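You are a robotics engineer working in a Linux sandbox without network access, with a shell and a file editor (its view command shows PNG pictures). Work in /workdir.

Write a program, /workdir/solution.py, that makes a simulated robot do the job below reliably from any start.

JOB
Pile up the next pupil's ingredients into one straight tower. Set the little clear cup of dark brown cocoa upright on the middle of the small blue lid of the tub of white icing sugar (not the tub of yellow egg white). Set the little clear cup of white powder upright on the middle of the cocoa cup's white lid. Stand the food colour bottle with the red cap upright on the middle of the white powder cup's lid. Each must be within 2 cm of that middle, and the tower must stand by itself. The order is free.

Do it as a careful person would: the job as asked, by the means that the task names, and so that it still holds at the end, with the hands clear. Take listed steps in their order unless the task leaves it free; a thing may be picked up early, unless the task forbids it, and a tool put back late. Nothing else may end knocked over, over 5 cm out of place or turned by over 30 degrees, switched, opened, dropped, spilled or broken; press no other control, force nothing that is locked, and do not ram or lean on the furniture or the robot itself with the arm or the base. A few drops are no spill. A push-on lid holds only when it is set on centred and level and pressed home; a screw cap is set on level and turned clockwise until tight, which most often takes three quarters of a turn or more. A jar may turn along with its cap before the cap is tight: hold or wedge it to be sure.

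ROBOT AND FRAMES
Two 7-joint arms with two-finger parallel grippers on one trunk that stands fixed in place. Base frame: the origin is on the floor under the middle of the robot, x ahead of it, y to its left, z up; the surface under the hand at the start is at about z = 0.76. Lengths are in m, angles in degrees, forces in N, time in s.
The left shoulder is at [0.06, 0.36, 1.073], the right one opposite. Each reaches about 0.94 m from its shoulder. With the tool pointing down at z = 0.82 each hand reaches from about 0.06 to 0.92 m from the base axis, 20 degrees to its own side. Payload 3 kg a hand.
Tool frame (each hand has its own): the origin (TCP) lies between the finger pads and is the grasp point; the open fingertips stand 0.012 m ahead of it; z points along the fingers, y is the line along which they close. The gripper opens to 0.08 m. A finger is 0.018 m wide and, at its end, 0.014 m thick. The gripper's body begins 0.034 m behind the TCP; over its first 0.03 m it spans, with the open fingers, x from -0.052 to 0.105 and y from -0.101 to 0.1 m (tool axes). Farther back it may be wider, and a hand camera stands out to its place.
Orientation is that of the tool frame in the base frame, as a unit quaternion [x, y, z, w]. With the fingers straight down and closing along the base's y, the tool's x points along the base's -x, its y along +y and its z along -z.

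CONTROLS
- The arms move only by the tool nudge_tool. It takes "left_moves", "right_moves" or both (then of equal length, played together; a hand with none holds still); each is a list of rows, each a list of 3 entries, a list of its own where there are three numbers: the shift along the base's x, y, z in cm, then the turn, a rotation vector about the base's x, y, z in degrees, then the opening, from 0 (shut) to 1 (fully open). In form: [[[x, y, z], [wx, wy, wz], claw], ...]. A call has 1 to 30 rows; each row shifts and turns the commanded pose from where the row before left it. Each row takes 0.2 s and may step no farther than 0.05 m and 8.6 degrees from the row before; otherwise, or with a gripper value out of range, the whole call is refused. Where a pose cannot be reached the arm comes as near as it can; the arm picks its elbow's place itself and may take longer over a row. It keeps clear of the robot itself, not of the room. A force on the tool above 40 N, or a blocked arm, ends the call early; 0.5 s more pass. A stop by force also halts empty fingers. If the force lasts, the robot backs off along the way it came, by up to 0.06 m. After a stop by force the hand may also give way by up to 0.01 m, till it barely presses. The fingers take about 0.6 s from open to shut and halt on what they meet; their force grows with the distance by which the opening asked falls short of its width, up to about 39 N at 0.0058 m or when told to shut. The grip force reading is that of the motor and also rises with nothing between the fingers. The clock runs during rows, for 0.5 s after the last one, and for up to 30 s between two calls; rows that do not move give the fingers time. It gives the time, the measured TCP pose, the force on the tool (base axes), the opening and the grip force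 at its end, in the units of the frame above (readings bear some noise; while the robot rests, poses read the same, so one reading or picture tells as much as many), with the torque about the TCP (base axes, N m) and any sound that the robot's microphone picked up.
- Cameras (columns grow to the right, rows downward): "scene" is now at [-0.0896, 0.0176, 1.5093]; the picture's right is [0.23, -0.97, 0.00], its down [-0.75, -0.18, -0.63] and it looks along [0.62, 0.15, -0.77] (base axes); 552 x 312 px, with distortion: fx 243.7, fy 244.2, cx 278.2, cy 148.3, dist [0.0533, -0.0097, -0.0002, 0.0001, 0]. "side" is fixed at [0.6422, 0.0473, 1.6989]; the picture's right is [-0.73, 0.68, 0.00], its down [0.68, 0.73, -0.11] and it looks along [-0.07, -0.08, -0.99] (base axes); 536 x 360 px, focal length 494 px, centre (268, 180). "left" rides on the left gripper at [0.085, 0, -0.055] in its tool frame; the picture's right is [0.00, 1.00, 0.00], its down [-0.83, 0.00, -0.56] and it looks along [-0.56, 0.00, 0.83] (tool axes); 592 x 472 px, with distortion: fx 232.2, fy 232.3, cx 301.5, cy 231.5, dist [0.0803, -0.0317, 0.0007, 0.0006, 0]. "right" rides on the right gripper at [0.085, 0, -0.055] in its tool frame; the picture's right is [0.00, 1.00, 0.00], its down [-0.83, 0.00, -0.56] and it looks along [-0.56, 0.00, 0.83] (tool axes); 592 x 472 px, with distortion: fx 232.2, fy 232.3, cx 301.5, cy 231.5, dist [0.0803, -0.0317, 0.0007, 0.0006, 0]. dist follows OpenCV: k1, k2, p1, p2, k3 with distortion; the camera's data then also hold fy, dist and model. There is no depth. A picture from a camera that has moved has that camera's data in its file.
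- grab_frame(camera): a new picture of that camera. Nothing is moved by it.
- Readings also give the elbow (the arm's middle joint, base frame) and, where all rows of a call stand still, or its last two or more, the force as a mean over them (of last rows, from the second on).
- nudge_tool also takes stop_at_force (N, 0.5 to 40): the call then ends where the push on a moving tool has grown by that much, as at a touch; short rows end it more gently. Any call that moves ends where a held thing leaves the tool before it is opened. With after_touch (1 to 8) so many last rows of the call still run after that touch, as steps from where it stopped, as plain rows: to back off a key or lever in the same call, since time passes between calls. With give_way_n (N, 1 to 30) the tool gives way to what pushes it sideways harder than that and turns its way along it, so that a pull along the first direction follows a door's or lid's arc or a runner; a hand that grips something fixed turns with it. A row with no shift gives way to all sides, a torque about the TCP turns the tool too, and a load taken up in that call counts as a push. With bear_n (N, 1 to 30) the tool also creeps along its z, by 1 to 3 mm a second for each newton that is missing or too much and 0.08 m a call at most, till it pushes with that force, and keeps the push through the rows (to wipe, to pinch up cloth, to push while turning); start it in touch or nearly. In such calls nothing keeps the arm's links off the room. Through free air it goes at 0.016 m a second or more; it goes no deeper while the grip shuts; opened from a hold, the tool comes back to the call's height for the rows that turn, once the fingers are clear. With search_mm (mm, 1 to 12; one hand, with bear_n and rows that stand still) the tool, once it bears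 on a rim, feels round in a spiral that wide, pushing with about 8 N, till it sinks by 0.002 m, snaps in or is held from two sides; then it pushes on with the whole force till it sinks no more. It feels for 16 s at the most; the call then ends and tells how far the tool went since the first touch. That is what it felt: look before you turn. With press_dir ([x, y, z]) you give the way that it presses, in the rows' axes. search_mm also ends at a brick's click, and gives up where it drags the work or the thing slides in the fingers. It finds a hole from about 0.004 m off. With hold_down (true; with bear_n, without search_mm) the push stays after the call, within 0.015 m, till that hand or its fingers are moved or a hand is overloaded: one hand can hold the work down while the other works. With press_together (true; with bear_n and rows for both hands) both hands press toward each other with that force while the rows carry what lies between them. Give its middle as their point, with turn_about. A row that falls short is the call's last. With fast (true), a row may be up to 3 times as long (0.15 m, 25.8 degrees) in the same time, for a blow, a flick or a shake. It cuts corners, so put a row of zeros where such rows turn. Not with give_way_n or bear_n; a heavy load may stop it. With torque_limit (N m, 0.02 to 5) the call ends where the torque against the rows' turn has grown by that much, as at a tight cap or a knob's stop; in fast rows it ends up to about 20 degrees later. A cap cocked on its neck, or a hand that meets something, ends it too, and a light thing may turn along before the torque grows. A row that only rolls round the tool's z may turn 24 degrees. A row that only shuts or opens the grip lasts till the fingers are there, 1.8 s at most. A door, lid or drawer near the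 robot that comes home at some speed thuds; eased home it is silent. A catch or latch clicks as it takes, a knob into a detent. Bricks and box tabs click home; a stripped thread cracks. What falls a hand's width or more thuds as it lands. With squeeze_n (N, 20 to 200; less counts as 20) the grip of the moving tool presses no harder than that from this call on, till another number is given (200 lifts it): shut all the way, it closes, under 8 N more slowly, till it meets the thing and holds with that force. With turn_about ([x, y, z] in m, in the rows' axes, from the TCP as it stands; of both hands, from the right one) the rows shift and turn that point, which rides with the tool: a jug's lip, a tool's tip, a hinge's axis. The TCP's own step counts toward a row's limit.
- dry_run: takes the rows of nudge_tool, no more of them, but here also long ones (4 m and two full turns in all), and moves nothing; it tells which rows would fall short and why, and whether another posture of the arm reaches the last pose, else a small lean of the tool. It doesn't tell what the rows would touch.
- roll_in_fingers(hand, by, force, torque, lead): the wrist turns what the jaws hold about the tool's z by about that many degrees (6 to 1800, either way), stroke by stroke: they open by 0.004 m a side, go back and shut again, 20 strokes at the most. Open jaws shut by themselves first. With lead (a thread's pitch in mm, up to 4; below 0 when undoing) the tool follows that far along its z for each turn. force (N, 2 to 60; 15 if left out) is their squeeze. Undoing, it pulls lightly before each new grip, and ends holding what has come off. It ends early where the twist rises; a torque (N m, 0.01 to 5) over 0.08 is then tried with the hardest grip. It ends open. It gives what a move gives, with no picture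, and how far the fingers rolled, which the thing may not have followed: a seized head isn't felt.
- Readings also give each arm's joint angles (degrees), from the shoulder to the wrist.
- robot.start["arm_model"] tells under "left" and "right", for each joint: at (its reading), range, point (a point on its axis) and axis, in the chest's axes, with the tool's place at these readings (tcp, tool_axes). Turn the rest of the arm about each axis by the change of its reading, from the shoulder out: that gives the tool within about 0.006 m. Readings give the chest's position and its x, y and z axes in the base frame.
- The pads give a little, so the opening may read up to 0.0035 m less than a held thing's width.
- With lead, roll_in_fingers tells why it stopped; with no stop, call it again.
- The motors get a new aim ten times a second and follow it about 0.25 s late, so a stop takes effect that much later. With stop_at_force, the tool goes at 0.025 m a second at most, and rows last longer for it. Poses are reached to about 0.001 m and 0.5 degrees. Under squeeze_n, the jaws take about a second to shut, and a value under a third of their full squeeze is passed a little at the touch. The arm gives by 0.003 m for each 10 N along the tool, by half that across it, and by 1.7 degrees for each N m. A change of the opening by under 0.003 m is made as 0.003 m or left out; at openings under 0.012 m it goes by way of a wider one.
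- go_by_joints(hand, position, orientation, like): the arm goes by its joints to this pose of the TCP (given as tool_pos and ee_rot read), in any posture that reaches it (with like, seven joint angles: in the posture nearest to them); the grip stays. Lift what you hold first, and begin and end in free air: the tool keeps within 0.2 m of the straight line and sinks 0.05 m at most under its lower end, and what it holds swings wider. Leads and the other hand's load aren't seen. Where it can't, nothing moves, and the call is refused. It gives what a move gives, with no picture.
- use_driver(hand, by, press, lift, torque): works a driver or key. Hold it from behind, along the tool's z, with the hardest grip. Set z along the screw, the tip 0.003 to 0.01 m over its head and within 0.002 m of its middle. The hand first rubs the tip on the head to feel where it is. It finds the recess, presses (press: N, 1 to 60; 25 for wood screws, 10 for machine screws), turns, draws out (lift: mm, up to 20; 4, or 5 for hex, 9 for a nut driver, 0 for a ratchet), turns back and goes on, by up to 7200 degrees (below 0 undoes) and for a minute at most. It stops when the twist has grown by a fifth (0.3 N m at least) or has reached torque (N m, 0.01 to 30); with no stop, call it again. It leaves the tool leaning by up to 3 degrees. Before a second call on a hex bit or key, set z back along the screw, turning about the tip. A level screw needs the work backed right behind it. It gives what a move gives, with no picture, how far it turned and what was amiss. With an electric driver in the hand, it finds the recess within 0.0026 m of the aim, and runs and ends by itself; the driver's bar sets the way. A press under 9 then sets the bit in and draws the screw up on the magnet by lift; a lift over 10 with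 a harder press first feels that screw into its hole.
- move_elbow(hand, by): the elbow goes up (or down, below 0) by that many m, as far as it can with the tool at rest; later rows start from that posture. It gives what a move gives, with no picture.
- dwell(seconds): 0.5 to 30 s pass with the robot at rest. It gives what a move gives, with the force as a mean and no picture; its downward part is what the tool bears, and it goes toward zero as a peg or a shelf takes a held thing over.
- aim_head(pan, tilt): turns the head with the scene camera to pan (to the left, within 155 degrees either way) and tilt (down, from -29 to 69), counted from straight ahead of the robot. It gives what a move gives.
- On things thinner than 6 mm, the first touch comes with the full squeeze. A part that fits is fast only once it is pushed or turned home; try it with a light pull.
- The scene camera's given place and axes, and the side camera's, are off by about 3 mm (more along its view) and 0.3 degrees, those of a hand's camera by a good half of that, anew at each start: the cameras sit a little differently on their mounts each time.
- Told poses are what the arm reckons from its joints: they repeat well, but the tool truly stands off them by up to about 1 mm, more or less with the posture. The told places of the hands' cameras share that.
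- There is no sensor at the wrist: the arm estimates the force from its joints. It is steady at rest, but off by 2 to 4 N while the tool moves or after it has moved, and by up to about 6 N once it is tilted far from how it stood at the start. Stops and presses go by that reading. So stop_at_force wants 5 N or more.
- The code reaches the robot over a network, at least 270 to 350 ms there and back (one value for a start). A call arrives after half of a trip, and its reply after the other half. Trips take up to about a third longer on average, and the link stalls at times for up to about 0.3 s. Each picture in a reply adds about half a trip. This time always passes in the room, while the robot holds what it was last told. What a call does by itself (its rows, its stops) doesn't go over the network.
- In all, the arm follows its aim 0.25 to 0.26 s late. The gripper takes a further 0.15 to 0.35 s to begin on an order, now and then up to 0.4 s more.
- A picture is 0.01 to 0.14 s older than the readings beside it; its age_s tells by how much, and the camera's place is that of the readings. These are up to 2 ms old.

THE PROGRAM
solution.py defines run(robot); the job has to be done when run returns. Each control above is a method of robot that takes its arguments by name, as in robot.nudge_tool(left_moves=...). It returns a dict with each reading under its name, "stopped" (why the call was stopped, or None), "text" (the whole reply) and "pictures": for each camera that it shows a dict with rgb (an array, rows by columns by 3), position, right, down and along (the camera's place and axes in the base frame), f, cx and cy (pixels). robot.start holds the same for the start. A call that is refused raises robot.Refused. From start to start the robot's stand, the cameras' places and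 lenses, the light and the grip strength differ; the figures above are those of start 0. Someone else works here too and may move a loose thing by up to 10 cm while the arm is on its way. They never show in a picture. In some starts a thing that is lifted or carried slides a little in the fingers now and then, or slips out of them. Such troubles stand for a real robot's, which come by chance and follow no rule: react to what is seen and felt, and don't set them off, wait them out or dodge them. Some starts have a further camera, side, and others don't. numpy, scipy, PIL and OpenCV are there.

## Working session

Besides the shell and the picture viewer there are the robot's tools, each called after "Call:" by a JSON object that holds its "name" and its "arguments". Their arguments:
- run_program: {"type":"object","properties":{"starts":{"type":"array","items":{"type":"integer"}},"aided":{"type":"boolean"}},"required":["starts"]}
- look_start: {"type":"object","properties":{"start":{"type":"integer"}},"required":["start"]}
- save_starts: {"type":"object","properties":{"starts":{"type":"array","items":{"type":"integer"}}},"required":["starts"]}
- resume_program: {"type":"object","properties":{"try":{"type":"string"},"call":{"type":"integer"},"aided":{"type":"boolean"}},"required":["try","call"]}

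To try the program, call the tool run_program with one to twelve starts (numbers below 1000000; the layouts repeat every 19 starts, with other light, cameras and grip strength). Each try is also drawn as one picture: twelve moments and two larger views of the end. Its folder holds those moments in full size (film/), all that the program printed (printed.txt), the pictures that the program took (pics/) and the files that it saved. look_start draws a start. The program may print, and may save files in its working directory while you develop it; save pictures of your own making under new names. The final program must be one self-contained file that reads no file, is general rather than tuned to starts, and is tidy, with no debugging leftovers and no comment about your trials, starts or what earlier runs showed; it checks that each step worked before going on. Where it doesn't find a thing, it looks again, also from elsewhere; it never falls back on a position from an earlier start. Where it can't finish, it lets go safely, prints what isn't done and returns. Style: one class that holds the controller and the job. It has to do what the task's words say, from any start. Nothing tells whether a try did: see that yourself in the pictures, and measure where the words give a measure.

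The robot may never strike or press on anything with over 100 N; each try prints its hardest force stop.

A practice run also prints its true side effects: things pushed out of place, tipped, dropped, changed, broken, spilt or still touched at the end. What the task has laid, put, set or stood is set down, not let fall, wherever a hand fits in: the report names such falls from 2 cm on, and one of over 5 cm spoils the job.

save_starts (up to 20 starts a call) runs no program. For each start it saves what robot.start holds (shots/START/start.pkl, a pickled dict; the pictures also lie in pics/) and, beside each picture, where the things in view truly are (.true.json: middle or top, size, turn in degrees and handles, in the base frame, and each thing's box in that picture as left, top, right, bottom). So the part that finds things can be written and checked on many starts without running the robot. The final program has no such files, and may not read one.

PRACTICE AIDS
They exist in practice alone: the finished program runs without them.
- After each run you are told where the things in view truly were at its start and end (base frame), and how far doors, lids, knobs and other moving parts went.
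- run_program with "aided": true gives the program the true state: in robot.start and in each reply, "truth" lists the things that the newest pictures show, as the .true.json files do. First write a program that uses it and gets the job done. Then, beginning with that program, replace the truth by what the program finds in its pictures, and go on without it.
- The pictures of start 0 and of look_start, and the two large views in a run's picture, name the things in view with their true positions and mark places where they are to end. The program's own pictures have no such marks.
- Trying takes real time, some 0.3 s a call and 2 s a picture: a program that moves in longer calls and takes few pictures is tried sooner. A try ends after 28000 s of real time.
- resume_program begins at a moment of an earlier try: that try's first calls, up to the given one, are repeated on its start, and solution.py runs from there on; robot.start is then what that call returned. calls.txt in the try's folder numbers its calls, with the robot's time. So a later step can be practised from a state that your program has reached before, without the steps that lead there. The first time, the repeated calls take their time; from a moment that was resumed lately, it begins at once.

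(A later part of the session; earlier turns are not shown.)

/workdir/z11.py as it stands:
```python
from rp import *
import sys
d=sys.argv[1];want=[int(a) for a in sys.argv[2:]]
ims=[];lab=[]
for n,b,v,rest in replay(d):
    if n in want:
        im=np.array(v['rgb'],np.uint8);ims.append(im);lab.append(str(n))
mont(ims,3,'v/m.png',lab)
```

Call:
{"name": "run_program", "arguments": {"starts": [202,206,201,204,207,209], "aided": true}}

```text
start 202: the program ran to its end; ended at 377 s after 205 calls; force stops 0; side effects: sugar tub was pushed out of place; picture: runs/026_start202/film.png
truly, at the start (base frame, m): cocoa portion cup middle [0.75, 0.05, 0.774], turned -90.0 degrees; small blue lid middle [0.57, 0.0, 0.818], turned -90.0 degrees; cream of tartar portion cup middle [0.77, -0.1, 0.774], turned -90.0 degrees; white lid middle [0.75, 0.05, 0.789], turned -90.0 degrees; red food colour bottle middle [0.6, -0.17, 0.801], turned -90.0 degrees; white lid middle [0.77, -0.1, 0.789], turned -90.0 degrees; clamshell lid middle [0.684, 0.375, 1.026], turned to 180.0 degrees (shut 0.0, open 180.0); paper gift bag middle [0.69, 0.381, 0.894]; piping template sheet middle [0.707, 0.384, 0.897], its own corners [[0.672, 0.467, 0.76], [0.739, 0.3, 0.76], [0.731, 0.297, 1.036], [0.663, 0.464, 1.036]], 15% lying open; dial middle [0.67, -0.32, 0.808], turned to 0.0 degrees (shut 0.0, open 355.0); lid middle [0.6, -0.17, 0.838], turned -90.0 degrees; kitchen timer middle [0.67, -0.32, 0.777], turned -100.0 degrees; lid middle [0.79, -0.355, 0.838], turned -82.0 degrees; paper gift bag middle [0.901, 0.341, 0.937]; piping template sheet middle [0.918, 0.343, 0.938], its own corners [[0.896, 0.43, 0.801], [0.939, 0.255, 0.801], [0.93, 0.253, 1.076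], [0.886, 0.428, 1.076]], 15% lying open; green food colour bottle middle [0.79, -0.355, 0.801], turned -82.0 degrees
truly, at the end (base frame, m): cocoa portion cup middle [0.589, -0.061, 0.833], turned 120.0 degrees; small blue lid middle [0.589, -0.062, 0.818], turned -89.0 degrees; cream of tartar portion cup middle [0.591, -0.061, 0.864], turned 173.0 degrees; white lid middle [0.589, -0.061, 0.847], turned 120.0 degrees; red food colour bottle middle [0.587, -0.062, 0.921], turned -3.0 degrees; white lid middle [0.591, -0.061, 0.878], turned 173.0 degrees; clamshell lid middle [0.684, 0.375, 1.026], turned to 180.0 degrees (shut 0.0, open 180.0); paper gift bag middle [0.69, 0.381, 0.894]; piping template sheet middle [0.707, 0.384, 0.897], its own corners [[0.672, 0.467, 0.76], [0.739, 0.3, 0.76], [0.731, 0.297, 1.036], [0.663, 0.464, 1.036]], 15% lying open; dial middle [0.67, -0.32, 0.808], turned to 0.0 degrees (shut 0.0, open 355.0); lid middle [0.587, -0.062, 0.958], turned -3.0 degrees; sponge middle [0.62, -0.54, 0.776]; kitchen timer middle [0.67, -0.32, 0.777], turned -100.0 degrees; kitchen scale tare button middle [0.684, -0.535, 0.779], slid to -0.0 (shut 0.0, open 0.002)
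truly, parts that move: clamshell lid turns from 0 (shut) to 180 (open) degrees: 180 at the start, 180 to 180 on the way, 180 at the end; dial turns from 0 (shut) to 355 (open) degrees: 0 at the start, 0 to 0 on the way, 0 at the end; kitchen scale tare button slides from 0 (shut) to 2 (open) mm: -0 at the start, -0 to -0 on the way, -0 at the end; white mixer whisk turns from 0 (shut) to 360 (open) degrees: 0 at the start, 0 to 0 on the way, 0 at the end; white mixer planetary hub turns from 0 (shut) to 360 (open) degrees: -0 at the start, -0 to -0 on the way, -0 at the end
moved the cocoa cup to [0.7787 0.1125]
pushed the tub to about [ 0.5901 -0.0644]
Setback: the cocoa cup is not where it was looked for
moved the white powder cup to [ 0.7437 -0.0323]
Setback: the white powder cup is not where it was looked for
moved the red food colour bottle to [ 0.5471 -0.2501]
Setback: the red food colour bottle is not where it was looked for
The tower stands.

start 206: the program ran to its end; ended at 541 s after 265 calls; force stops 0; side effects: sugar tub was pushed out of place; picture: runs/026_start206/film.png
truly, at the start (base frame, m): cocoa portion cup middle [0.75, 0.1, 0.774], turned -90.0 degrees; small blue lid middle [0.57, 0.05, 0.818], turned -90.0 degrees; cream of tartar portion cup middle [0.77, -0.05, 0.774], turned -90.0 degrees; white lid middle [0.75, 0.1, 0.789], turned -90.0 degrees; red food colour bottle middle [0.6, -0.12, 0.801], turned -90.0 degrees; white lid middle [0.77, -0.05, 0.789], turned -90.0 degrees; lid middle [0.6, -0.12, 0.838], turned -90.0 degrees; clamshell lid middle [0.684, 0.425, 1.026], turned to 180.0 degrees (shut 0.0, open 180.0); paper gift bag middle [0.69, 0.431, 0.894]; piping template sheet middle [0.707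, 0.434, 0.897], its own corners [[0.672, 0.517, 0.76], [0.739, 0.35, 0.76], [0.731, 0.347, 1.036], [0.663, 0.514, 1.036]], 15% lying open; dial middle [0.67, -0.27, 0.808], turned to 0.0 degrees (shut 0.0, open 355.0); kitchen timer middle [0.67, -0.27, 0.777], turned -100.0 degrees; icing sugar tub middle [0.57, 0.05, 0.788], turned -90.0 degrees; paper gift bag middle [0.901, 0.391, 0.937]; lid middle [0.79, -0.305, 0.838], turned -82.0 degrees; green food colour bottle middle [0.79, -0.305, 0.801], turned -82.0 degrees
truly, at the end (base frame, m): cocoa portion cup middle [0.646, 0.106, 0.833], turned 73.0 degrees; small blue lid middle [0.648, 0.102, 0.818], turned -91.0 degrees; cream of tartar portion cup middle [0.648, 0.104, 0.864], turned -30.0 degrees; white lid middle [0.646, 0.106, 0.847], turned 73.0 degrees; red food colour bottle middle [0.648, 0.102, 0.921], turned -102.0 degrees; white lid middle [0.648, 0.104, 0.878], turned -30.0 degrees; clamshell lid middle [0.684, 0.425, 1.026], turned to 180.0 degrees (shut 0.0, open 180.0); paper gift bag middle [0.69, 0.431, 0.894]; piping template sheet middle [0.707, 0.434, 0.897], its own corners [[0.672, 0.517, 0.76], [0.739, 0.35, 0.76], [0.731, 0.347, 1.036], [0.663, 0.514, 1.036]], 15% lying open; sponge middle [0.62, -0.49, 0.776]; lid middle [0.648, 0.102, 0.958], turned -102.0 degrees; dial middle [0.67, -0.27, 0.808], turned to 0.0 degrees (shut 0.0, open 355.0); kitchen timer middle [0.67, -0.27, 0.777], turned -100.0 degrees; kitchen scale tare button middle [0.684, -0.485, 0.779], slid to -0.0 (shut 0.0, open 0.002)
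truly, parts that move: clamshell lid turns from 0 (shut) to 180 (open) degrees: 180 at the start, 180 to 180 on the way, 180 at the end; dial turns from 0 (shut) to 355 (open) degrees: 0 at the start, 0 to 0 on the way, 0 at the end; kitchen scale tare button slides from 0 (shut) to 2 (open) mm: -0 at the start, -0 to -0 on the way, -0 at the end; white mixer whisk turns from 0 (shut) to 360 (open) degrees: 0 at the start, 0 to 0 on the way, 0 at the end; white mixer planetary hub turns from 0 (shut) to 360 (open) degrees: -0 at the start, -0 to -0 on the way, -0 at the end
moved the cocoa cup to [0.8343 0.1456]
pushed the tub to about [0.6492 0.1015]
Setback: the cocoa cup is not where it was looked for
Setback: the hand met something on its way down to the cocoa cup
moved the white powder cup to [ 0.7829 -0.1132]
Setback: the white powder cup is not where it was looked for
Setback: the icing sugar tub is not where it was looked for
moved the red food colour bottle to [ 0.6745 -0.1295]
Setback: the red food colour bottle is not where it was looked for
The tower stands.

start 201: the program ran to its end; ended at 382 s after 207 calls; force stops 0; side effects: sugar tub was pushed out of place; picture: runs/026_start201/film.png
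truly, at the start (base frame, m): cocoa portion cup middle [0.75, 0.1, 0.774], turned -90.0 degrees; small blue lid middle [0.57, 0.05, 0.818], turned -90.0 degrees; cream of tartar portion cup middle [0.77, -0.05, 0.774], turned -90.0 degrees; white lid middle [0.75, 0.1, 0.789], turned -90.0 degrees; red food colour bottle middle [0.6, -0.12, 0.801], turned -90.0 degrees; white lid middle [0.77, -0.05, 0.789], turned -90.0 degrees; clamshell lid middle [0.684, 0.425, 1.026], turned to 180.0 degrees (shut 0.0, open 180.0); paper gift bag middle [0.69, 0.431, 0.894]; piping template sheet middle [0.707, 0.434, 0.897], its own corners [[0.672, 0.517, 0.76], [0.739, 0.35, 0.76], [0.731, 0.347, 1.036], [0.663, 0.514, 1.036]], 15% lying open; lid middle [0.6, -0.12, 0.838], turned -90.0 degrees; dial middle [0.67, -0.27, 0.808], turned to 0.0 degrees (shut 0.0, open 355.0); icing sugar tub middle [0.57, 0.05, 0.788], turned -90.0 degrees; paper gift bag middle [0.901, 0.391, 0.937]; kitchen timer middle [0.67, -0.27, 0.777], turned -100.0 degrees; lid middle [0.79, -0.305, 0.838], turned -82.0 degrees; green food colour bottle middle [0.79, -0.305, 0.801], turned -82.0 degrees
truly, at the end (base frame, m): cocoa portion cup middle [0.528, 0.101, 0.833], turned -38.0 degrees; small blue lid middle [0.527, 0.103, 0.818], turned -88.0 degrees; cream of tartar portion cup middle [0.527, 0.101, 0.864], turned -68.0 degrees; white lid middle [0.528, 0.101, 0.847], turned -38.0 degrees; red food colour bottle middle [0.526, 0.101, 0.921], turned -64.0 degrees; white lid middle [0.527, 0.101, 0.878], turned -68.0 degrees; clamshell lid middle [0.684, 0.425, 1.026], turned to 180.0 degrees (shut 0.0, open 180.0); lid middle [0.526, 0.101, 0.958], turned -64.0 degrees; paper gift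 bag middle [0.69, 0.431, 0.894]; piping template sheet middle [0.707, 0.434, 0.897], its own corners [[0.672, 0.517, 0.76], [0.739, 0.35, 0.76], [0.731, 0.347, 1.036], [0.663, 0.514, 1.036]], 15% lying open; sponge middle [0.62, -0.49, 0.776]; dial middle [0.67, -0.27, 0.808], turned to 0.0 degrees (shut 0.0, open 355.0); kitchen timer middle [0.67, -0.27, 0.777], turned -100.0 degrees; kitchen scale tare button middle [0.684, -0.485, 0.779], slid to -0.0 (shut 0.0, open 0.002); icing sugar tub middle [0.527, 0.103, 0.788], turned -88.0 degrees
truly, parts that move: clamshell lid turns from 0 (shut) to 180 (open) degrees: 180 at the start, 180 to 180 on the way, 180 at the end; dial turns from 0 (shut) to 355 (open) degrees: 0 at the start, 0 to 0 on the way, 0 at the end; kitchen scale tare button slides from 0 (shut) to 2 (open) mm: -0 at the start, -0 to -0 on the way, -0 at the end; white mixer whisk turns from 0 (shut) to 360 (open) degrees: 0 at the start, 0 to 0 on the way, 0 at the end; white mixer planetary hub turns from 0 (shut) to 360 (open) degrees: -0 at the start, -0 to -0 on the way, -0 at the end
moved the cocoa cup to [0.6587 0.1075]
pushed the tub to about [0.5274 0.1039]
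Setback: the cocoa cup is not where it was looked for
moved the white powder cup to [ 0.8275 -0.0698]
Setback: the white powder cup is not where it was looked for
Setback: the icing sugar tub is not where it was looked for
moved the red food colour bottle to [ 0.5576 -0.0705]
Setback: the red food colour bottle is not where it was looked for
The tower stands.

start 204: the program ran to its end; ended at 383 s after 205 calls; force stops 0; side effects: sugar tub was pushed out of place; picture: runs/026_start204/film.png
truly, at the start (base frame, m): cocoa portion cup middle [0.8, 0.1, 0.774], turned -90.0 degrees; small blue lid middle [0.62, 0.05, 0.818], turned -90.0 degrees; cream of tartar portion cup middle [0.82, -0.05, 0.774], turned -90.0 degrees; white lid middle [0.8, 0.1, 0.789], turned -90.0 degrees; red food colour bottle middle [0.65, -0.12, 0.801], turned -90.0 degrees; white lid middle [0.82, -0.05, 0.789], turned -90.0 degrees; clamshell lid middle [0.734, 0.425, 1.026], turned to 180.0 degrees (shut 0.0, open 180.0); paper gift bag middle [0.74, 0.431, 0.894]; piping template sheet middle [0.757, 0.434, 0.897], its own corners [[0.722, 0.517, 0.76], [0.789, 0.35, 0.76], [0.781, 0.347, 1.036], [0.713, 0.514, 1.036]], 15% lying open; lid middle [0.65, -0.12, 0.838], turned -90.0 degrees; dial middle [0.72, -0.27, 0.808], turned to 0.0 degrees (shut 0.0, open 355.0); kitchen timer middle [0.72, -0.27, 0.777], turned -100.0 degrees; icing sugar tub middle [0.62, 0.05, 0.788], turned -90.0 degrees; paper gift bag middle [0.951, 0.391, 0.937]; lid middle [0.84, -0.305, 0.838], turned -82.0 degrees; sponge middle [0.67, -0.49, 0.776]
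truly, at the end (base frame, m): cocoa portion cup middle [0.625, -0.032, 0.833], turned -76.0 degrees; small blue lid middle [0.624, -0.032, 0.818], turned -88.0 degrees; cream of tartar portion cup middle [0.626, -0.032, 0.864], turned -37.0 degrees; white lid middle [0.625, -0.032, 0.847], turned -76.0 degrees; red food colour bottle middle [0.623, -0.035, 0.921], turned -165.0 degrees; white lid middle [0.626, -0.032, 0.878], turned -37.0 degrees; clamshell lid middle [0.734, 0.425, 1.026], turned to 180.0 degrees (shut 0.0, open 180.0); paper gift bag middle [0.74, 0.431, 0.894]; piping template sheet middle [0.757, 0.434, 0.897], its own corners [[0.722, 0.517, 0.76], [0.789, 0.35, 0.76], [0.781, 0.347, 1.036], [0.713, 0.514, 1.036]], 15% lying open; sponge middle [0.67, -0.49, 0.776]; lid middle [0.623, -0.035, 0.958], turned -165.0 degrees; dial middle [0.72, -0.27, 0.808], turned to 0.0 degrees (shut 0.0, open 355.0)
truly, parts that move: clamshell lid turns from 0 (shut) to 180 (open) degrees: 180 at the start, 180 to 180 on the way, 180 at the end; dial turns from 0 (shut) to 355 (open) degrees: 0 at the start, 0 to 0 on the way, 0 at the end; white mixer whisk turns from 0 (shut) to 360 (open) degrees: 0 at the start, 0 to 0 on the way, 0 at the end; white mixer planetary hub turns from 0 (shut) to 360 (open) degrees: -0 at the start, -0 to -0 on the way, -0 at the end
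moved the cocoa cup to [0.7557 0.0577]
pushed the tub to about [ 0.6234 -0.0336]
Setback: the cocoa cup is not where it was looked for
moved the white powder cup to [ 0.7698 -0.1291]
Setback: the white powder cup is not where it was looked for
moved the red food colour bottle to [ 0.7481 -0.145 ]
Setback: the red food colour bottle is not where it was looked for
The tower stands.

start 207: the program ran to its end; ended at 392 s after 207 calls; force stops 0; side effects: sugar tub was pushed out of place; picture: runs/026_start207/film.png
truly, at the start (base frame, m): cocoa portion cup middle [0.75, 0.1, 0.774], turned -90.0 degrees; small blue lid middle [0.57, 0.05, 0.818], turned -90.0 degrees; cream of tartar portion cup middle [0.77, -0.05, 0.774], turned -90.0 degrees; white lid middle [0.75, 0.1, 0.789], turned -90.0 degrees; red food colour bottle middle [0.6, -0.12, 0.801], turned -90.0 degrees; white lid middle [0.77, -0.05, 0.789], turned -90.0 degrees; icing sugar tub middle [0.57, 0.05, 0.788], turned -90.0 degrees; lid middle [0.6, -0.12, 0.838], turned -90.0 degrees; dial middle [0.67, -0.27, 0.808], turned to 0.0 degrees (shut 0.0, open 355.0); lid middle [0.79, -0.305, 0.838], turned -82.0 degrees; kitchen timer middle [0.67, -0.27, 0.777], turned -100.0 degrees; clamshell lid middle [0.683, 0.425, 1.026], turned to 180.0 degrees (shut 0.0, open 180.0); paper gift bag middle [0.69, 0.431, 0.894]; lid middle [0.85, -0.25, 0.838], turned -74.0 degrees; piping template sheet middle [0.707, 0.434, 0.897], its own corners [[0.672, 0.517, 0.76], [0.739, 0.35, 0.76], [0.731, 0.347, 1.036], [0.663, 0.514, 1.036]], 15% lying open; green food colour bottle middle [0.79, -0.305, 0.801], turned -82.0 degrees
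truly, at the end (base frame, m): cocoa portion cup middle [0.63, -0.026, 0.833], turned 19.0 degrees; small blue lid middle [0.631, -0.023, 0.818], turned -64.0 degrees; cream of tartar portion cup middle [0.628, -0.029, 0.864], turned -69.0 degrees; white lid middle [0.63, -0.026, 0.847], turned 19.0 degrees; red food colour bottle middle [0.626, -0.029, 0.921], turned -108.0 degrees; white lid middle [0.628, -0.029, 0.878], turned -69.0 degrees; clamshell lid middle [0.683, 0.425, 1.026], turned to 180.0 degrees (shut 0.0, open 180.0); paper gift bag middle [0.69, 0.431, 0.894]; piping template sheet middle [0.707, 0.434, 0.897], its own corners [[0.672, 0.517, 0.76], [0.739, 0.35, 0.76], [0.731, 0.347, 1.036], [0.663, 0.514, 1.036]], 15% lying open; sponge middle [0.62, -0.49, 0.776]; dial middle [0.67, -0.27, 0.808], turned to 0.0 degrees (shut 0.0, open 355.0); kitchen timer middle [0.67, -0.27, 0.777], turned -100.0 degrees; kitchen scale tare button middle [0.684, -0.485, 0.779], slid to -0.0 (shut 0.0, open 0.002); lid middle [0.626, -0.029, 0.958], turned -108.0 degrees
truly, parts that move: dial turns from 0 (shut) to 355 (open) degrees: 0 at the start, 0 to 0 on the way, 0 at the end; clamshell lid turns from 0 (shut) to 180 (open) degrees: 180 at the start, 180 to 180 on the way, 180 at the end; clamshell lid turns from 0 (shut) to 180 (open) degrees: 180 at the start, 180 to 180 on the way, 180 at the end; clamshell lid turns from 0 (shut) to 180 (open) degrees: 180 at the start, 180 to 180 on the way, 180 at the end; kitchen scale tare button slides from 0 (shut) to 2 (open) mm: -0 at the start, -0 to -0 on the way, -0 at the end; white mixer whisk turns from 0 (shut) to 360 (open) degrees: 0 at the start, 0 to 0 on the way, 0 at the end; white mixer planetary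 hub turns from 0 (shut) to 360 (open) degrees: -0 at the start, -0 to -0 on the way, -0 at the end
moved the cocoa cup to [0.6585 0.1243]
pushed the tub to about [ 0.6317 -0.0247]
Setback: the cocoa cup is not where it was looked for
moved the white powder cup to [ 0.7455 -0.1063]
Setback: the white powder cup is not where it was looked for
moved the red food colour bottle to [ 0.534  -0.1153]
Setback: the red food colour bottle is not where it was looked for
The tower stands.

start 209: the program ran to its end; ended at 615 s after 355 calls; force stops 0; side effects: sugar tub was pushed out of place; picture: runs/026_start209/film.png
truly, at the start (base frame, m): cocoa portion cup middle [0.75, 0.05, 0.774], turned -90.0 degrees; small blue lid middle [0.57, 0.0, 0.818], turned -90.0 degrees; cream of tartar portion cup middle [0.77, -0.1, 0.774], turned -90.0 degrees; white lid middle [0.75, 0.05, 0.789], turned -90.0 degrees; red food colour bottle middle [0.6, -0.17, 0.801], turned -90.0 degrees; white lid middle [0.77, -0.1, 0.789], turned -90.0 degrees; lid middle [0.6, -0.17, 0.838], turned -90.0 degrees; paper gift bag middle [0.69, 0.381, 0.894]; dial middle [0.67, -0.32, 0.808], turned to 0.0 degrees (shut 0.0, open 355.0); kitchen timer middle [0.67, -0.32, 0.777], turned -100.0 degrees; icing sugar tub middle [0.57, 0.0, 0.788], turned -90.0 degrees; lid middle [0.79, -0.355, 0.838], turned -82.0 degrees; green food colour bottle middle [0.79, -0.355, 0.801], turned -82.0 degrees; lid middle [0.85, -0.3, 0.838], turned -74.0 degrees; lid middle [0.85, -0.355, 0.838], turned -66.0 degrees; blue food colour bottle middle [0.85, -0.3, 0.801], turned -74.0 degrees
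truly, at the end (base frame, m): cocoa portion cup middle [0.605, -0.072, 0.833], turned -163.0 degrees; small blue lid middle [0.605, -0.071, 0.818], turned -89.0 degrees; cream of tartar portion cup middle [0.605, -0.069, 0.864], turned -81.0 degrees; white lid middle [0.605, -0.072, 0.847], turned -163.0 degrees; red food colour bottle middle [0.602, -0.069, 0.921], turned -140.0 degrees; white lid middle [0.605, -0.069, 0.878], turned -81.0 degrees; clamshell lid middle [0.684, 0.375, 1.026], turned to 180.0 degrees (shut 0.0, open 180.0); paper gift bag middle [0.69, 0.381, 0.894]; piping template sheet middle [0.707, 0.384, 0.897], its own corners [[0.672, 0.467, 0.76], [0.739, 0.3, 0.76], [0.731, 0.297, 1.036], [0.663, 0.464, 1.036]], 15% lying open; dial middle [0.67, -0.32, 0.808], turned to 0.0 degrees (shut 0.0, open 355.0); lid middle [0.602, -0.069, 0.958], turned -140.0 degrees; sponge middle [0.62, -0.54, 0.776]; kitchen timer middle [0.67, -0.32, 0.777], turned -100.0 degrees; kitchen scale tare button middle [0.684, -0.535, 0.779], slid to -0.0 (shut 0.0, open 0.002)
truly, parts that move: dial turns from 0 (shut) to 355 (open) degrees: 0 at the start, 0 to 0 on the way, 0 at the end; clamshell lid turns from 0 (shut) to 180 (open) degrees: 180 at the start, 180 to 180 on the way, 180 at the end; kitchen scale tare button slides from 0 (shut) to 2 (open) mm: -0 at the start, -0 to -0 on the way, -0 at the end; white mixer whisk turns from 0 (shut) to 360 (open) degrees: 0 at the start, 0 to 0 on the way, 0 at the end; white mixer planetary hub turns from 0 (shut) to 360 (open) degrees: -0 at the start, -0 to -0 on the way, -0 at the end
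moved the cocoa cup to [0.8197 0.1021]
pushed the tub to about [ 0.6044 -0.0716]
Setback: the cocoa cup is not where it was looked for
Setback: the hand met something on its way down to the cocoa cup
Setback: the hand met something on its way down to the cocoa cup
Setback: the hand met something on its way down to the cocoa cup
Setback: the hand met something on its way down to the cocoa cup
Setback: the hand met something on its way down to the cocoa cup
Setback: the hand met something on its way down to the cocoa cup
moved the white powder cup to [ 0.7207 -0.1467]
Setback: the white powder cup is not where it was looked for
Setback: the red food colour bottle slid in the fingers
The tower stands.
```

```bash
cd /workdir; for s in 209 206; do grep -E "look .* left|choose|stop_at_force': 8.*stopped" runs/026_start$s/dev.log | cut -c1-170 | sed -n 5,42p | grep -B2 -E "stopped|pic (4[0-9]|5[0-9])"; echo; done
```

```text
[134.7] choose (0.03s) [  0.832    0.0906   0.7764 -79.2371  21.       0.    ]
[141.1] look (0.11s) pic 11 left at [  0.8322   0.0901   0.8244 -78.9834  21.1997  -0.1623]
[145.5] nudge (0.01s) left n=9 {'stop_at_force': 8} -> [  0.8316   0.0919   0.7891 -79.0009  21.128   -0.069 ] w 0.0800 g 0.1 F [0.4, 1.7, -0.8] stopped in row 8 (left ha
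--
[174.3] choose (0.02s) [  0.8306   0.0916   0.7764 -49.2032  14.       0.    ]
[178.7] look (0.11s) pic 16 left at [  0.8302   0.0917   0.8249 -49.3147  13.8828   0.052 ]
[183.3] nudge (0.00s) left n=9 {'stop_at_force': 8} -> [  0.8312   0.0922   0.7844 -49.3087  13.7794   0.0031] w 0.0800 g 0.1 F [-1.1, 1.0, 1.3] stopped in row 9 (left ha
--
[213.8] choose (0.02s) [ 0.832   0.0903  0.7764 -4.257  14.      0.    ]
[219.3] look (0.11s) pic 21 left at [ 0.8314  0.0894  0.8257 -4.0738 13.8995  0.2657]
[223.9] nudge (0.00s) left n=9 {'stop_at_force': 8} -> [ 0.8313  0.0901  0.7848 -4.088  13.8954  0.3829] w 0.0800 g 0.4 F [0.1, -0.2, 2.3] stopped in row 9 (left hand): t
--
[255.7] choose (0.03s) [ 0.831   0.0913  0.7764 40.7861 14.      0.    ]
[262.2] look (0.12s) pic 26 left at [ 0.8314  0.0905  0.826  40.7642 14.4194 -0.4563]
[266.9] nudge (0.00s) left n=9 {'stop_at_force': 8} -> [ 0.832   0.0914  0.7828 40.575  14.2773 -0.1354] w 0.0800 g 0.1 F [0.5, 1.5, 1.2] stopped in row 9 (left hand): th
--
[298.0] choose (0.04s) [  0.8314   0.0907   0.7764 -49.2444  21.       0.    ]
[305.9] look (0.09s) pic 31 left at [  0.8319   0.0901   0.8251 -49.1369  20.985   -0.1661]
[310.3] nudge (0.00s) left n=9 {'stop_at_force': 8} -> [  0.8313   0.0906   0.7848 -49.1369  20.985   -0.1661] w 0.0800 g 0.0 F [-1.1, -0.3, 0.6] stopped in row 9 (left h
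--
[344.1] choose (0.05s) [  0.8317   0.0907   0.7764 -19.2374  14.       0.    ]
[351.4] look (0.13s) pic 36 left at [  0.8313   0.0917   0.8255 -19.2497  13.8575   0.0205]
[356.1] nudge (0.00s) left n=9 {'stop_at_force': 8} -> [  0.8309   0.0925   0.7846 -19.1482  13.8409   0.122 ] w 0.0800 g 0.0 F [-0.5, 0.1, 1.1] stopped in row 9 (left ha
[388.1] look (0.06s) pic 40 left at [  0.7871   0.1309   0.9318 -39.2912  10.058   -0.1872]
[388.1] choose (0.02s) [  0.8307   0.0914   0.7764 -79.2142  14.       0.    ]
[395.7] look (0.06s) pic 41 left at [  0.831    0.0915   0.8274 -79.5083  14.0879  -0.2344]
[407.5] choose (0.00s) [  0.6056  -0.0693   0.8354 -68.1971  14.       0.    ]
[411.1] look (0.06s) pic 42 left at [  0.6065  -0.0683   0.8974 -68.5433  14.0231  -0.1772]

[130.7] choose (0.02s) [ 0.8324  0.1457  0.7764 44.4935 21.      0.    ]
[135.4] look (0.09s) pic 11 left at [ 0.833   0.1454  0.8243 44.5857 20.7787 -0.0504]
[140.4] nudge (0.00s) left n=9 {'stop_at_force': 8} -> [ 0.8328  0.1469  0.783  44.5652 20.8215  0.0612] w 0.0798 g 0.0 F [1.3, 2.4, 3.2] stopped in row 9 (left hand): th
--
[484.3] choose (0.01s) [ 0.6751 -0.1303  0.8345 20.4774  0.      0.    ]
[502.6] choose (0.00s) [ 0.648   0.1057  0.9535 38.2648  0.      0.    ]
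[535.4] look (0.06s) pic 46 left at [  0.6297   0.1093   1.0183 -23.1945  -5.1919   0.2213]
```

```bash
cd /workdir; python z11.py runs/026_start209 10 11 16 21 26 41
```

```text
(no output)
```

View /workdir/v/m.png

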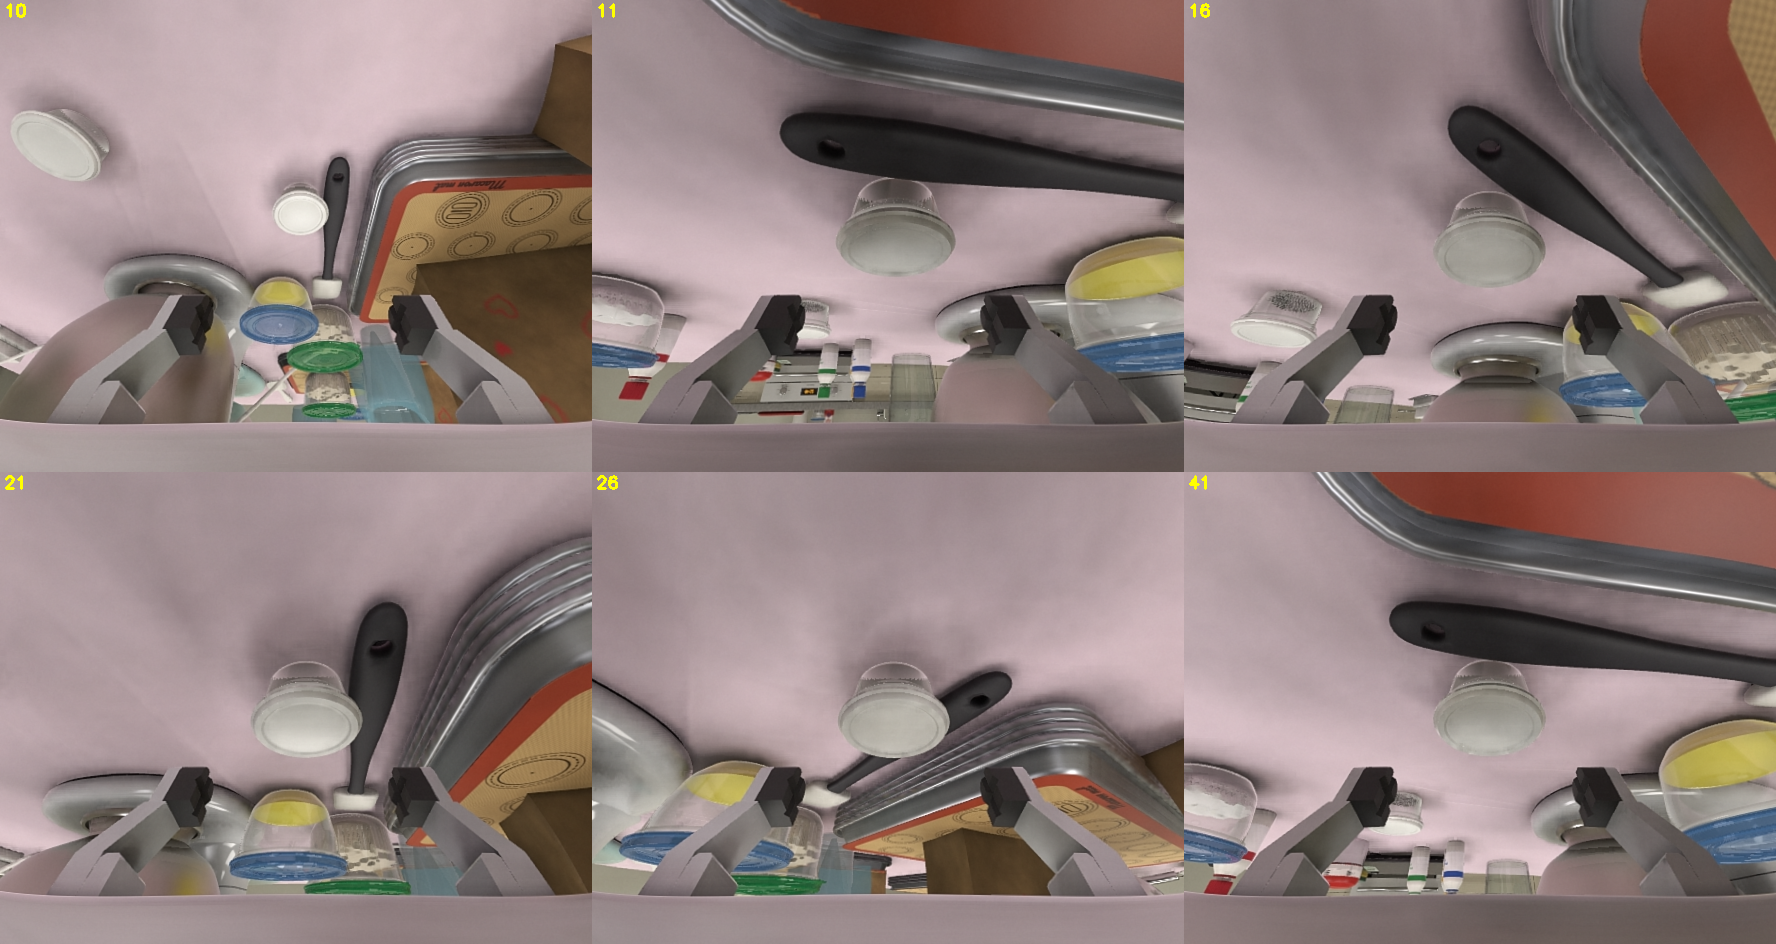

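```bash
cd /workdir; cp main.py main_v5.py; sed -n 1,62p main.py; echo ...; sed -n 100,125p main.py; echo ...; sed -n 232,345p main.py; python -m pyflakes main.py 2>&1 | head
```

```text
"""Stacks the cocoa cup, the white powder cup and the red-capped bottle on the icing sugar tub.

The job goes in rounds: look over the table, check the tower, fetch the next thing and set it
down by touch. A step that fails ends its round, and the next round looks from elsewhere.

A pose is [x, y, z, yaw, tilt, roll] in m and degrees. With all angles at zero the fingers point
down and the hand's camera is on the robot's side; a positive tilt swings the fingers forward.
The place of a thing is that of its foot, the middle of its underside.
"""
from itertools import product
from types import SimpleNamespace

import cv2
import numpy as np
from scipy.ndimage import map_coordinates
from scipy.spatial.transform import Rotation

UP = np.array([0.0, 0.0, 1.0])
FINGERS_DOWN = Rotation.from_quat([0, 1, 0, 0])
SHOULDERS = {"left": np.array([0.06, 0.36]), "right": np.array([0.06, -0.36])}
FULL_OPENING = 0.08
SQUEEZE = 20
REACH = 0.92
PARK_X, PARK_Y, PARK_Z = 0.39, 0.39, 1.08

TABLE = 0.76
TUB_HEIGHT = 0.059
WORK_MIDDLE, WORK_HALF = np.array([0.64, 0.0, TABLE]), 0.44
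SPARE_ROOM = np.array([0.5, -0.18, TABLE])  # Round here a free spot is sought for a fallen bottle.
LEAN = -35  # The tilt with which the hand takes a lying bottle by its cap.
OFF_MIDDLE = 0.012  # A thing farther than this from the middle of its lid is set again.
MOST_SLIDE = 0.008  # A thing that has slid farther in the fingers is put back and taken anew.
GOOD_MATCH = 0.45  # The least score of a thing that is looked at from close by.
ROUNDS = 18

# Each outlook is a pose for the look over the table and a swing for the closer looks.
OUTLOOKS = [([0.56, -0.08, 1.07, 10, 0, 0], 0), ([0.50, 0.03, 1.07, 15, 0, 0], 20),
            ([0.56, -0.25, 1.07, 5, 0, 0], -20), ([0.42, -0.10, 1.07, 5, -10, 0], 35),
            ([0.60, -0.05, 1.02, 15, 5, 0], -35)]

# Points on the underside, the fingers and the front of the open hand, with a margin (tool frame).
# The fingertips come lowest and count threefold.
HAND_POINTS = np.array(
    [(x, y, -0.03) for x in np.arange(-0.06, 0.116, 0.0125) for y in np.arange(-0.11, 0.111, 0.0125)
     if x < 0.045 or abs(y) < 0.036]
    + list(product((-0.012, 0, 0.012), (-0.06, -0.05, -0.04, 0.04, 0.05, 0.06), [-0.01] + 3 * [0.008]))
    + list(product([-0.06], np.arange(-0.05, 0.051, 0.0125), np.arange(-0.16, -0.04, 0.02))))

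# The colour maps of a picture. BARE is the tablecloth, OPEN the cloth or a blue lid.
WHITE, BLUE, RED, YELLOW, BARE, OPEN, LIGHT = range(7)


def ring(profile, angles):
    """Points at each (radius, height) round a thing's axis; angle 0 faces the camera."""
    cos, sin = np.cos(np.radians(angles)), np.sin(np.radians(angles))
    return np.vstack([np.stack(np.broadcast_arrays(r * cos, r * sin, z), -1) for r, z in profile])


def rim(edges, angles, side):
    """Points just inside (-1) or outside (1) a lid's outline: its top edge far, its low edge near."""
    radius, z = (np.interp(np.cos(np.radians(angles)), [-0.4, 0.5], ends) for ends in zip(*edges))
    return ring([(radius + side * gap, z) for gap in (0.0015, 0.003, 0.005)], angles)
...
                         widths=(0.017, 0.024))
THINGS = [COCOA, POWDER, COLOUR]
FALLEN = SimpleNamespace(name="the fallen bottle", grip=CAP_MIDDLE, widths=(0.017, 0.035))


class TowerBuilder:
    """The controller and the job. A step that fails raises RuntimeError."""

    def __init__(self, robot):
        self.robot = robot
        self.readings = dict(robot.start)
        self.hand = "right"
        self.aims = {hand: self.measured(hand) for hand in SHOULDERS}
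        self.claws = {hand: 1.0 for hand in SHOULDERS}
        self.tint_counts = {hand: np.zeros((200, 200)) for hand in SHOULDERS}
        self.views = []  # The pictures of this round.
        self.swing = 0
        self.bumps = []  # The grasps on the way to which the hand met something.
        self.held = None
        self.tub = None
        self.laid = 0  # The most things that can be on the tower.
        self.done = 0  # The things that were seen in their place.
        self.offsets = np.zeros((len(THINGS) + 1, 3))  # Of each lid's middle from the tub's.

    # ---------------------------------------------------------------- the job

...
        cups = []
        for _, foot in self.find(view, CUP, foot, 0.02):
            wall = [self.read(view, ring([(0.021, z)], np.arange(-45, 46, 15)), LIGHT, foot)
                    for z in (0.002, 0.005, 0.008, 0.011)]
            cups.append((np.min(wall) / self.read(view, CUP.parts[0][0], LIGHT, foot)[0], foot))
        return cups

    def find_bottle(self, overview):
        """Returns the foot of the standing bottle, or None if it had to be raised off its side."""
        standing = self.find(overview, BOTTLE, WORK_MIDDLE, WORK_HALF)
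        lying = self.find_lying(overview, WORK_MIDDLE, WORK_HALF)
        if lying and not (standing and standing[0][0] > lying[0][0]):
            print(f"Picking up {COLOUR.name}: it lies on its side.")
            self.raise_bottle(*lying[0][1:])
            return None
        if not standing:
            raise RuntimeError(f"{COLOUR.name} is not in sight")
        return standing[0][1]

    def raise_bottle(self, cap, heading):
        """Takes the lying bottle by its cap, turns it a quarter and stands it on a free spot.

        Where the hand can't lean over the cap, it takes the body and lays it where there is room.
        """
        self.use(self.hand_for(cap + 0.1 * self.direction(heading)))
        self.travel(self.vantage(SPARE_ROOM, 0.0, PARK_Z, -15))
        self.look()
        self.travel(self.vantage(cap, 0.0, self.safe_height() + 0.03, -10))
        cap, heading = self.locate_lying(cap, 0.03)
        grasp = self.grasp_for_lying(cap, heading)
        self.travel(self.at_height(grasp, cap[2] + 0.07))
        spots = [spot for spot in self.grid(SPARE_ROOM, 0.08, 0.04) if np.linalg.norm(spot - self.tub) > 0.19]
        if grasp[4] == LEAN:
            grasp[:2] = self.locate_lying(cap, 0.012)[0][:2]
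            options = [self.standing_option(spot) for spot in spots]
        else:
            options = [self.lying_option(*way, grasp, cap) for way in product(spots, (-10, -55, -100))]
        self.grip(FALLEN, grasp)
        self.lift()
        goal = self.choose(options)
        self.cross(goal)
        self.set_down(goal)

    def grasp_for_lying(self, cap, heading):
        """Near the tower the fingers may close askew: the body then turns into line with them."""
        ahead, axis, cap = self.heading(cap), self.direction(heading), cap + 0.002 * UP
        turns = [(heading - ahead + flip + 180) % 360 - 180 for flip in (0, 180)]
        options = [(self.pose(cap, ahead + turns[0], LEAN), 0)]
        for back, turn, skew, tilt in product((0.035, 0.05, 0.065), turns, (-40, 0, 40), (-15, 0, 15)):
            options.append((self.pose(cap - back * axis, ahead + turn + skew, tilt),
                            20 + abs(turn) / 30 + abs(skew) / 4 + abs(tilt) / 15))
        return self.choose([(pose, cost) for pose, cost in options
                            if abs(pose[3] - ahead) < 125 and self.clears_tower(pose)])

    def standing_option(self, spot):
        """The hand comes in from the side: straight ahead, its wrist can't bend up far enough."""
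        room = ring([(0.03, 0.01), (0.07, 0.01)], ALL_ROUND)
        return (self.pose(spot + CAP_MIDDLE * UP, self.heading(spot) + 35, LEAN + 90),
                self.clutter(spot + room) + 30 * np.linalg.norm(spot - SPARE_ROOM))

    def lying_option(self, spot, turn, grasp, cap):
        """Lays the bottle with its cap turned so far; the cost is that of taking it by the cap next."""
        yaw, middle, to_cap = self.heading(spot) + turn, self.at_height(spot, grasp[2]), cap - grasp[:3]
        flip = 0 if to_cap @ self.direction(grasp[3]) > 0 else 180
        next_grasp = self.pose(middle + np.linalg.norm(to_cap) * self.direction(yaw), yaw, LEAN)
        return (self.pose(middle, yaw + flip, grasp[4]),
                self.hindrance(next_grasp) + 30 * np.linalg.norm(spot - SPARE_ROOM))

    def pick(self, thing, foot):
        self.use(self.hand_for(foot))
        self.travel(self.vantage(foot, 0.06, foot[2] + thing.height + 0.14, 10))
        foot = self.locate(self.look(), thing.shape, foot, 0.024, thing.name)
        grasp = self.choose([(self.pose(foot + thing.grip * UP, self.heading(foot) + turn, tilt),
                              abs(turn) / 15 + (tilt / 7) ** 2)
                             for turn in range(-90, 91, 15) for tilt in (0, 7, 14, 21)])
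        self.travel(self.at_height(grasp, foot[2] + thing.height + 0.035))
        foot = self.locate(self.look(), thing.shape, foot, 0.012, thing.name)
        grasp[:2] = foot[:2]
        self.grip(thing, grasp)
        if thing is COLOUR:
            feet = self.grid(foot, 0.008, 0.0005)
            seen = feet[self.match(self.look(), BOTTLE, feet).argmax()]
            tool = self.measured()
            self.held.foot_in_tool = self.orientation(tool).inv().apply(seen - tool[:3])
        self.lift()

    def grip(self, thing, grasp):
        self.move(self.at_height(grasp, self.aims[self.hand][2]))
        if self.move(grasp, step=0.006, touch=8):
            self.bumps.append(grasp)
            raise RuntimeError(f"the hand met something on its way down to {thing.name}")
        self.require_at(grasp)
        self.set_claw([0.0], squeeze_n=SQUEEZE)
        if not thing.widths[0] < self.opening() < thing.widths[1]:
            raise RuntimeError(f"the fingers did not close on {thing.name}")
        self.held = SimpleNamespace(thing=thing, origin=grasp, width=self.opening(), slide=0.0,
                                    foot_in_tool=None)

    def lift(self):
        for height, step in ((self.held.origin[2] + 0.015, 0.005), (self.safe_height(), 0.015)):
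            self.move(self.at_height(self.held.origin, max(height, self.aims[self.hand][2])), step)
            self.check_hold()
            if self.held.slide > MOST_SLIDE:
                raise RuntimeError(f"{self.held.thing.name} slid in the fingers")

    def check_hold(self, view=None):
        """Makes sure that the thing is still held, and sees how far the bottle has slid."""
        held = self.held
        if not self.gripping():
            raise RuntimeError(f"{held.thing.name} slipped out of the fingers")
        if held.foot_in_tool is not None:
            tool, slides = self.measured(), np.arange(-0.004, 0.024, 0.0005)
            feet = tool[:3] + self.orientation(tool).apply(held.foot_in_tool) - np.outer(slides, UP)
            scores = self.match(view or self.look(), BOTTLE, feet)
python3.13: No module named pyflakes
```

```bash
cd /workdir; cp main.py solution.py; python -c "import solution; print('ok')"; grep -n -i -E "truth|open\(|pickle|trial|start [0-9]" solution.py; wc -l solution.py
```

```text
ok
723 solution.py
```

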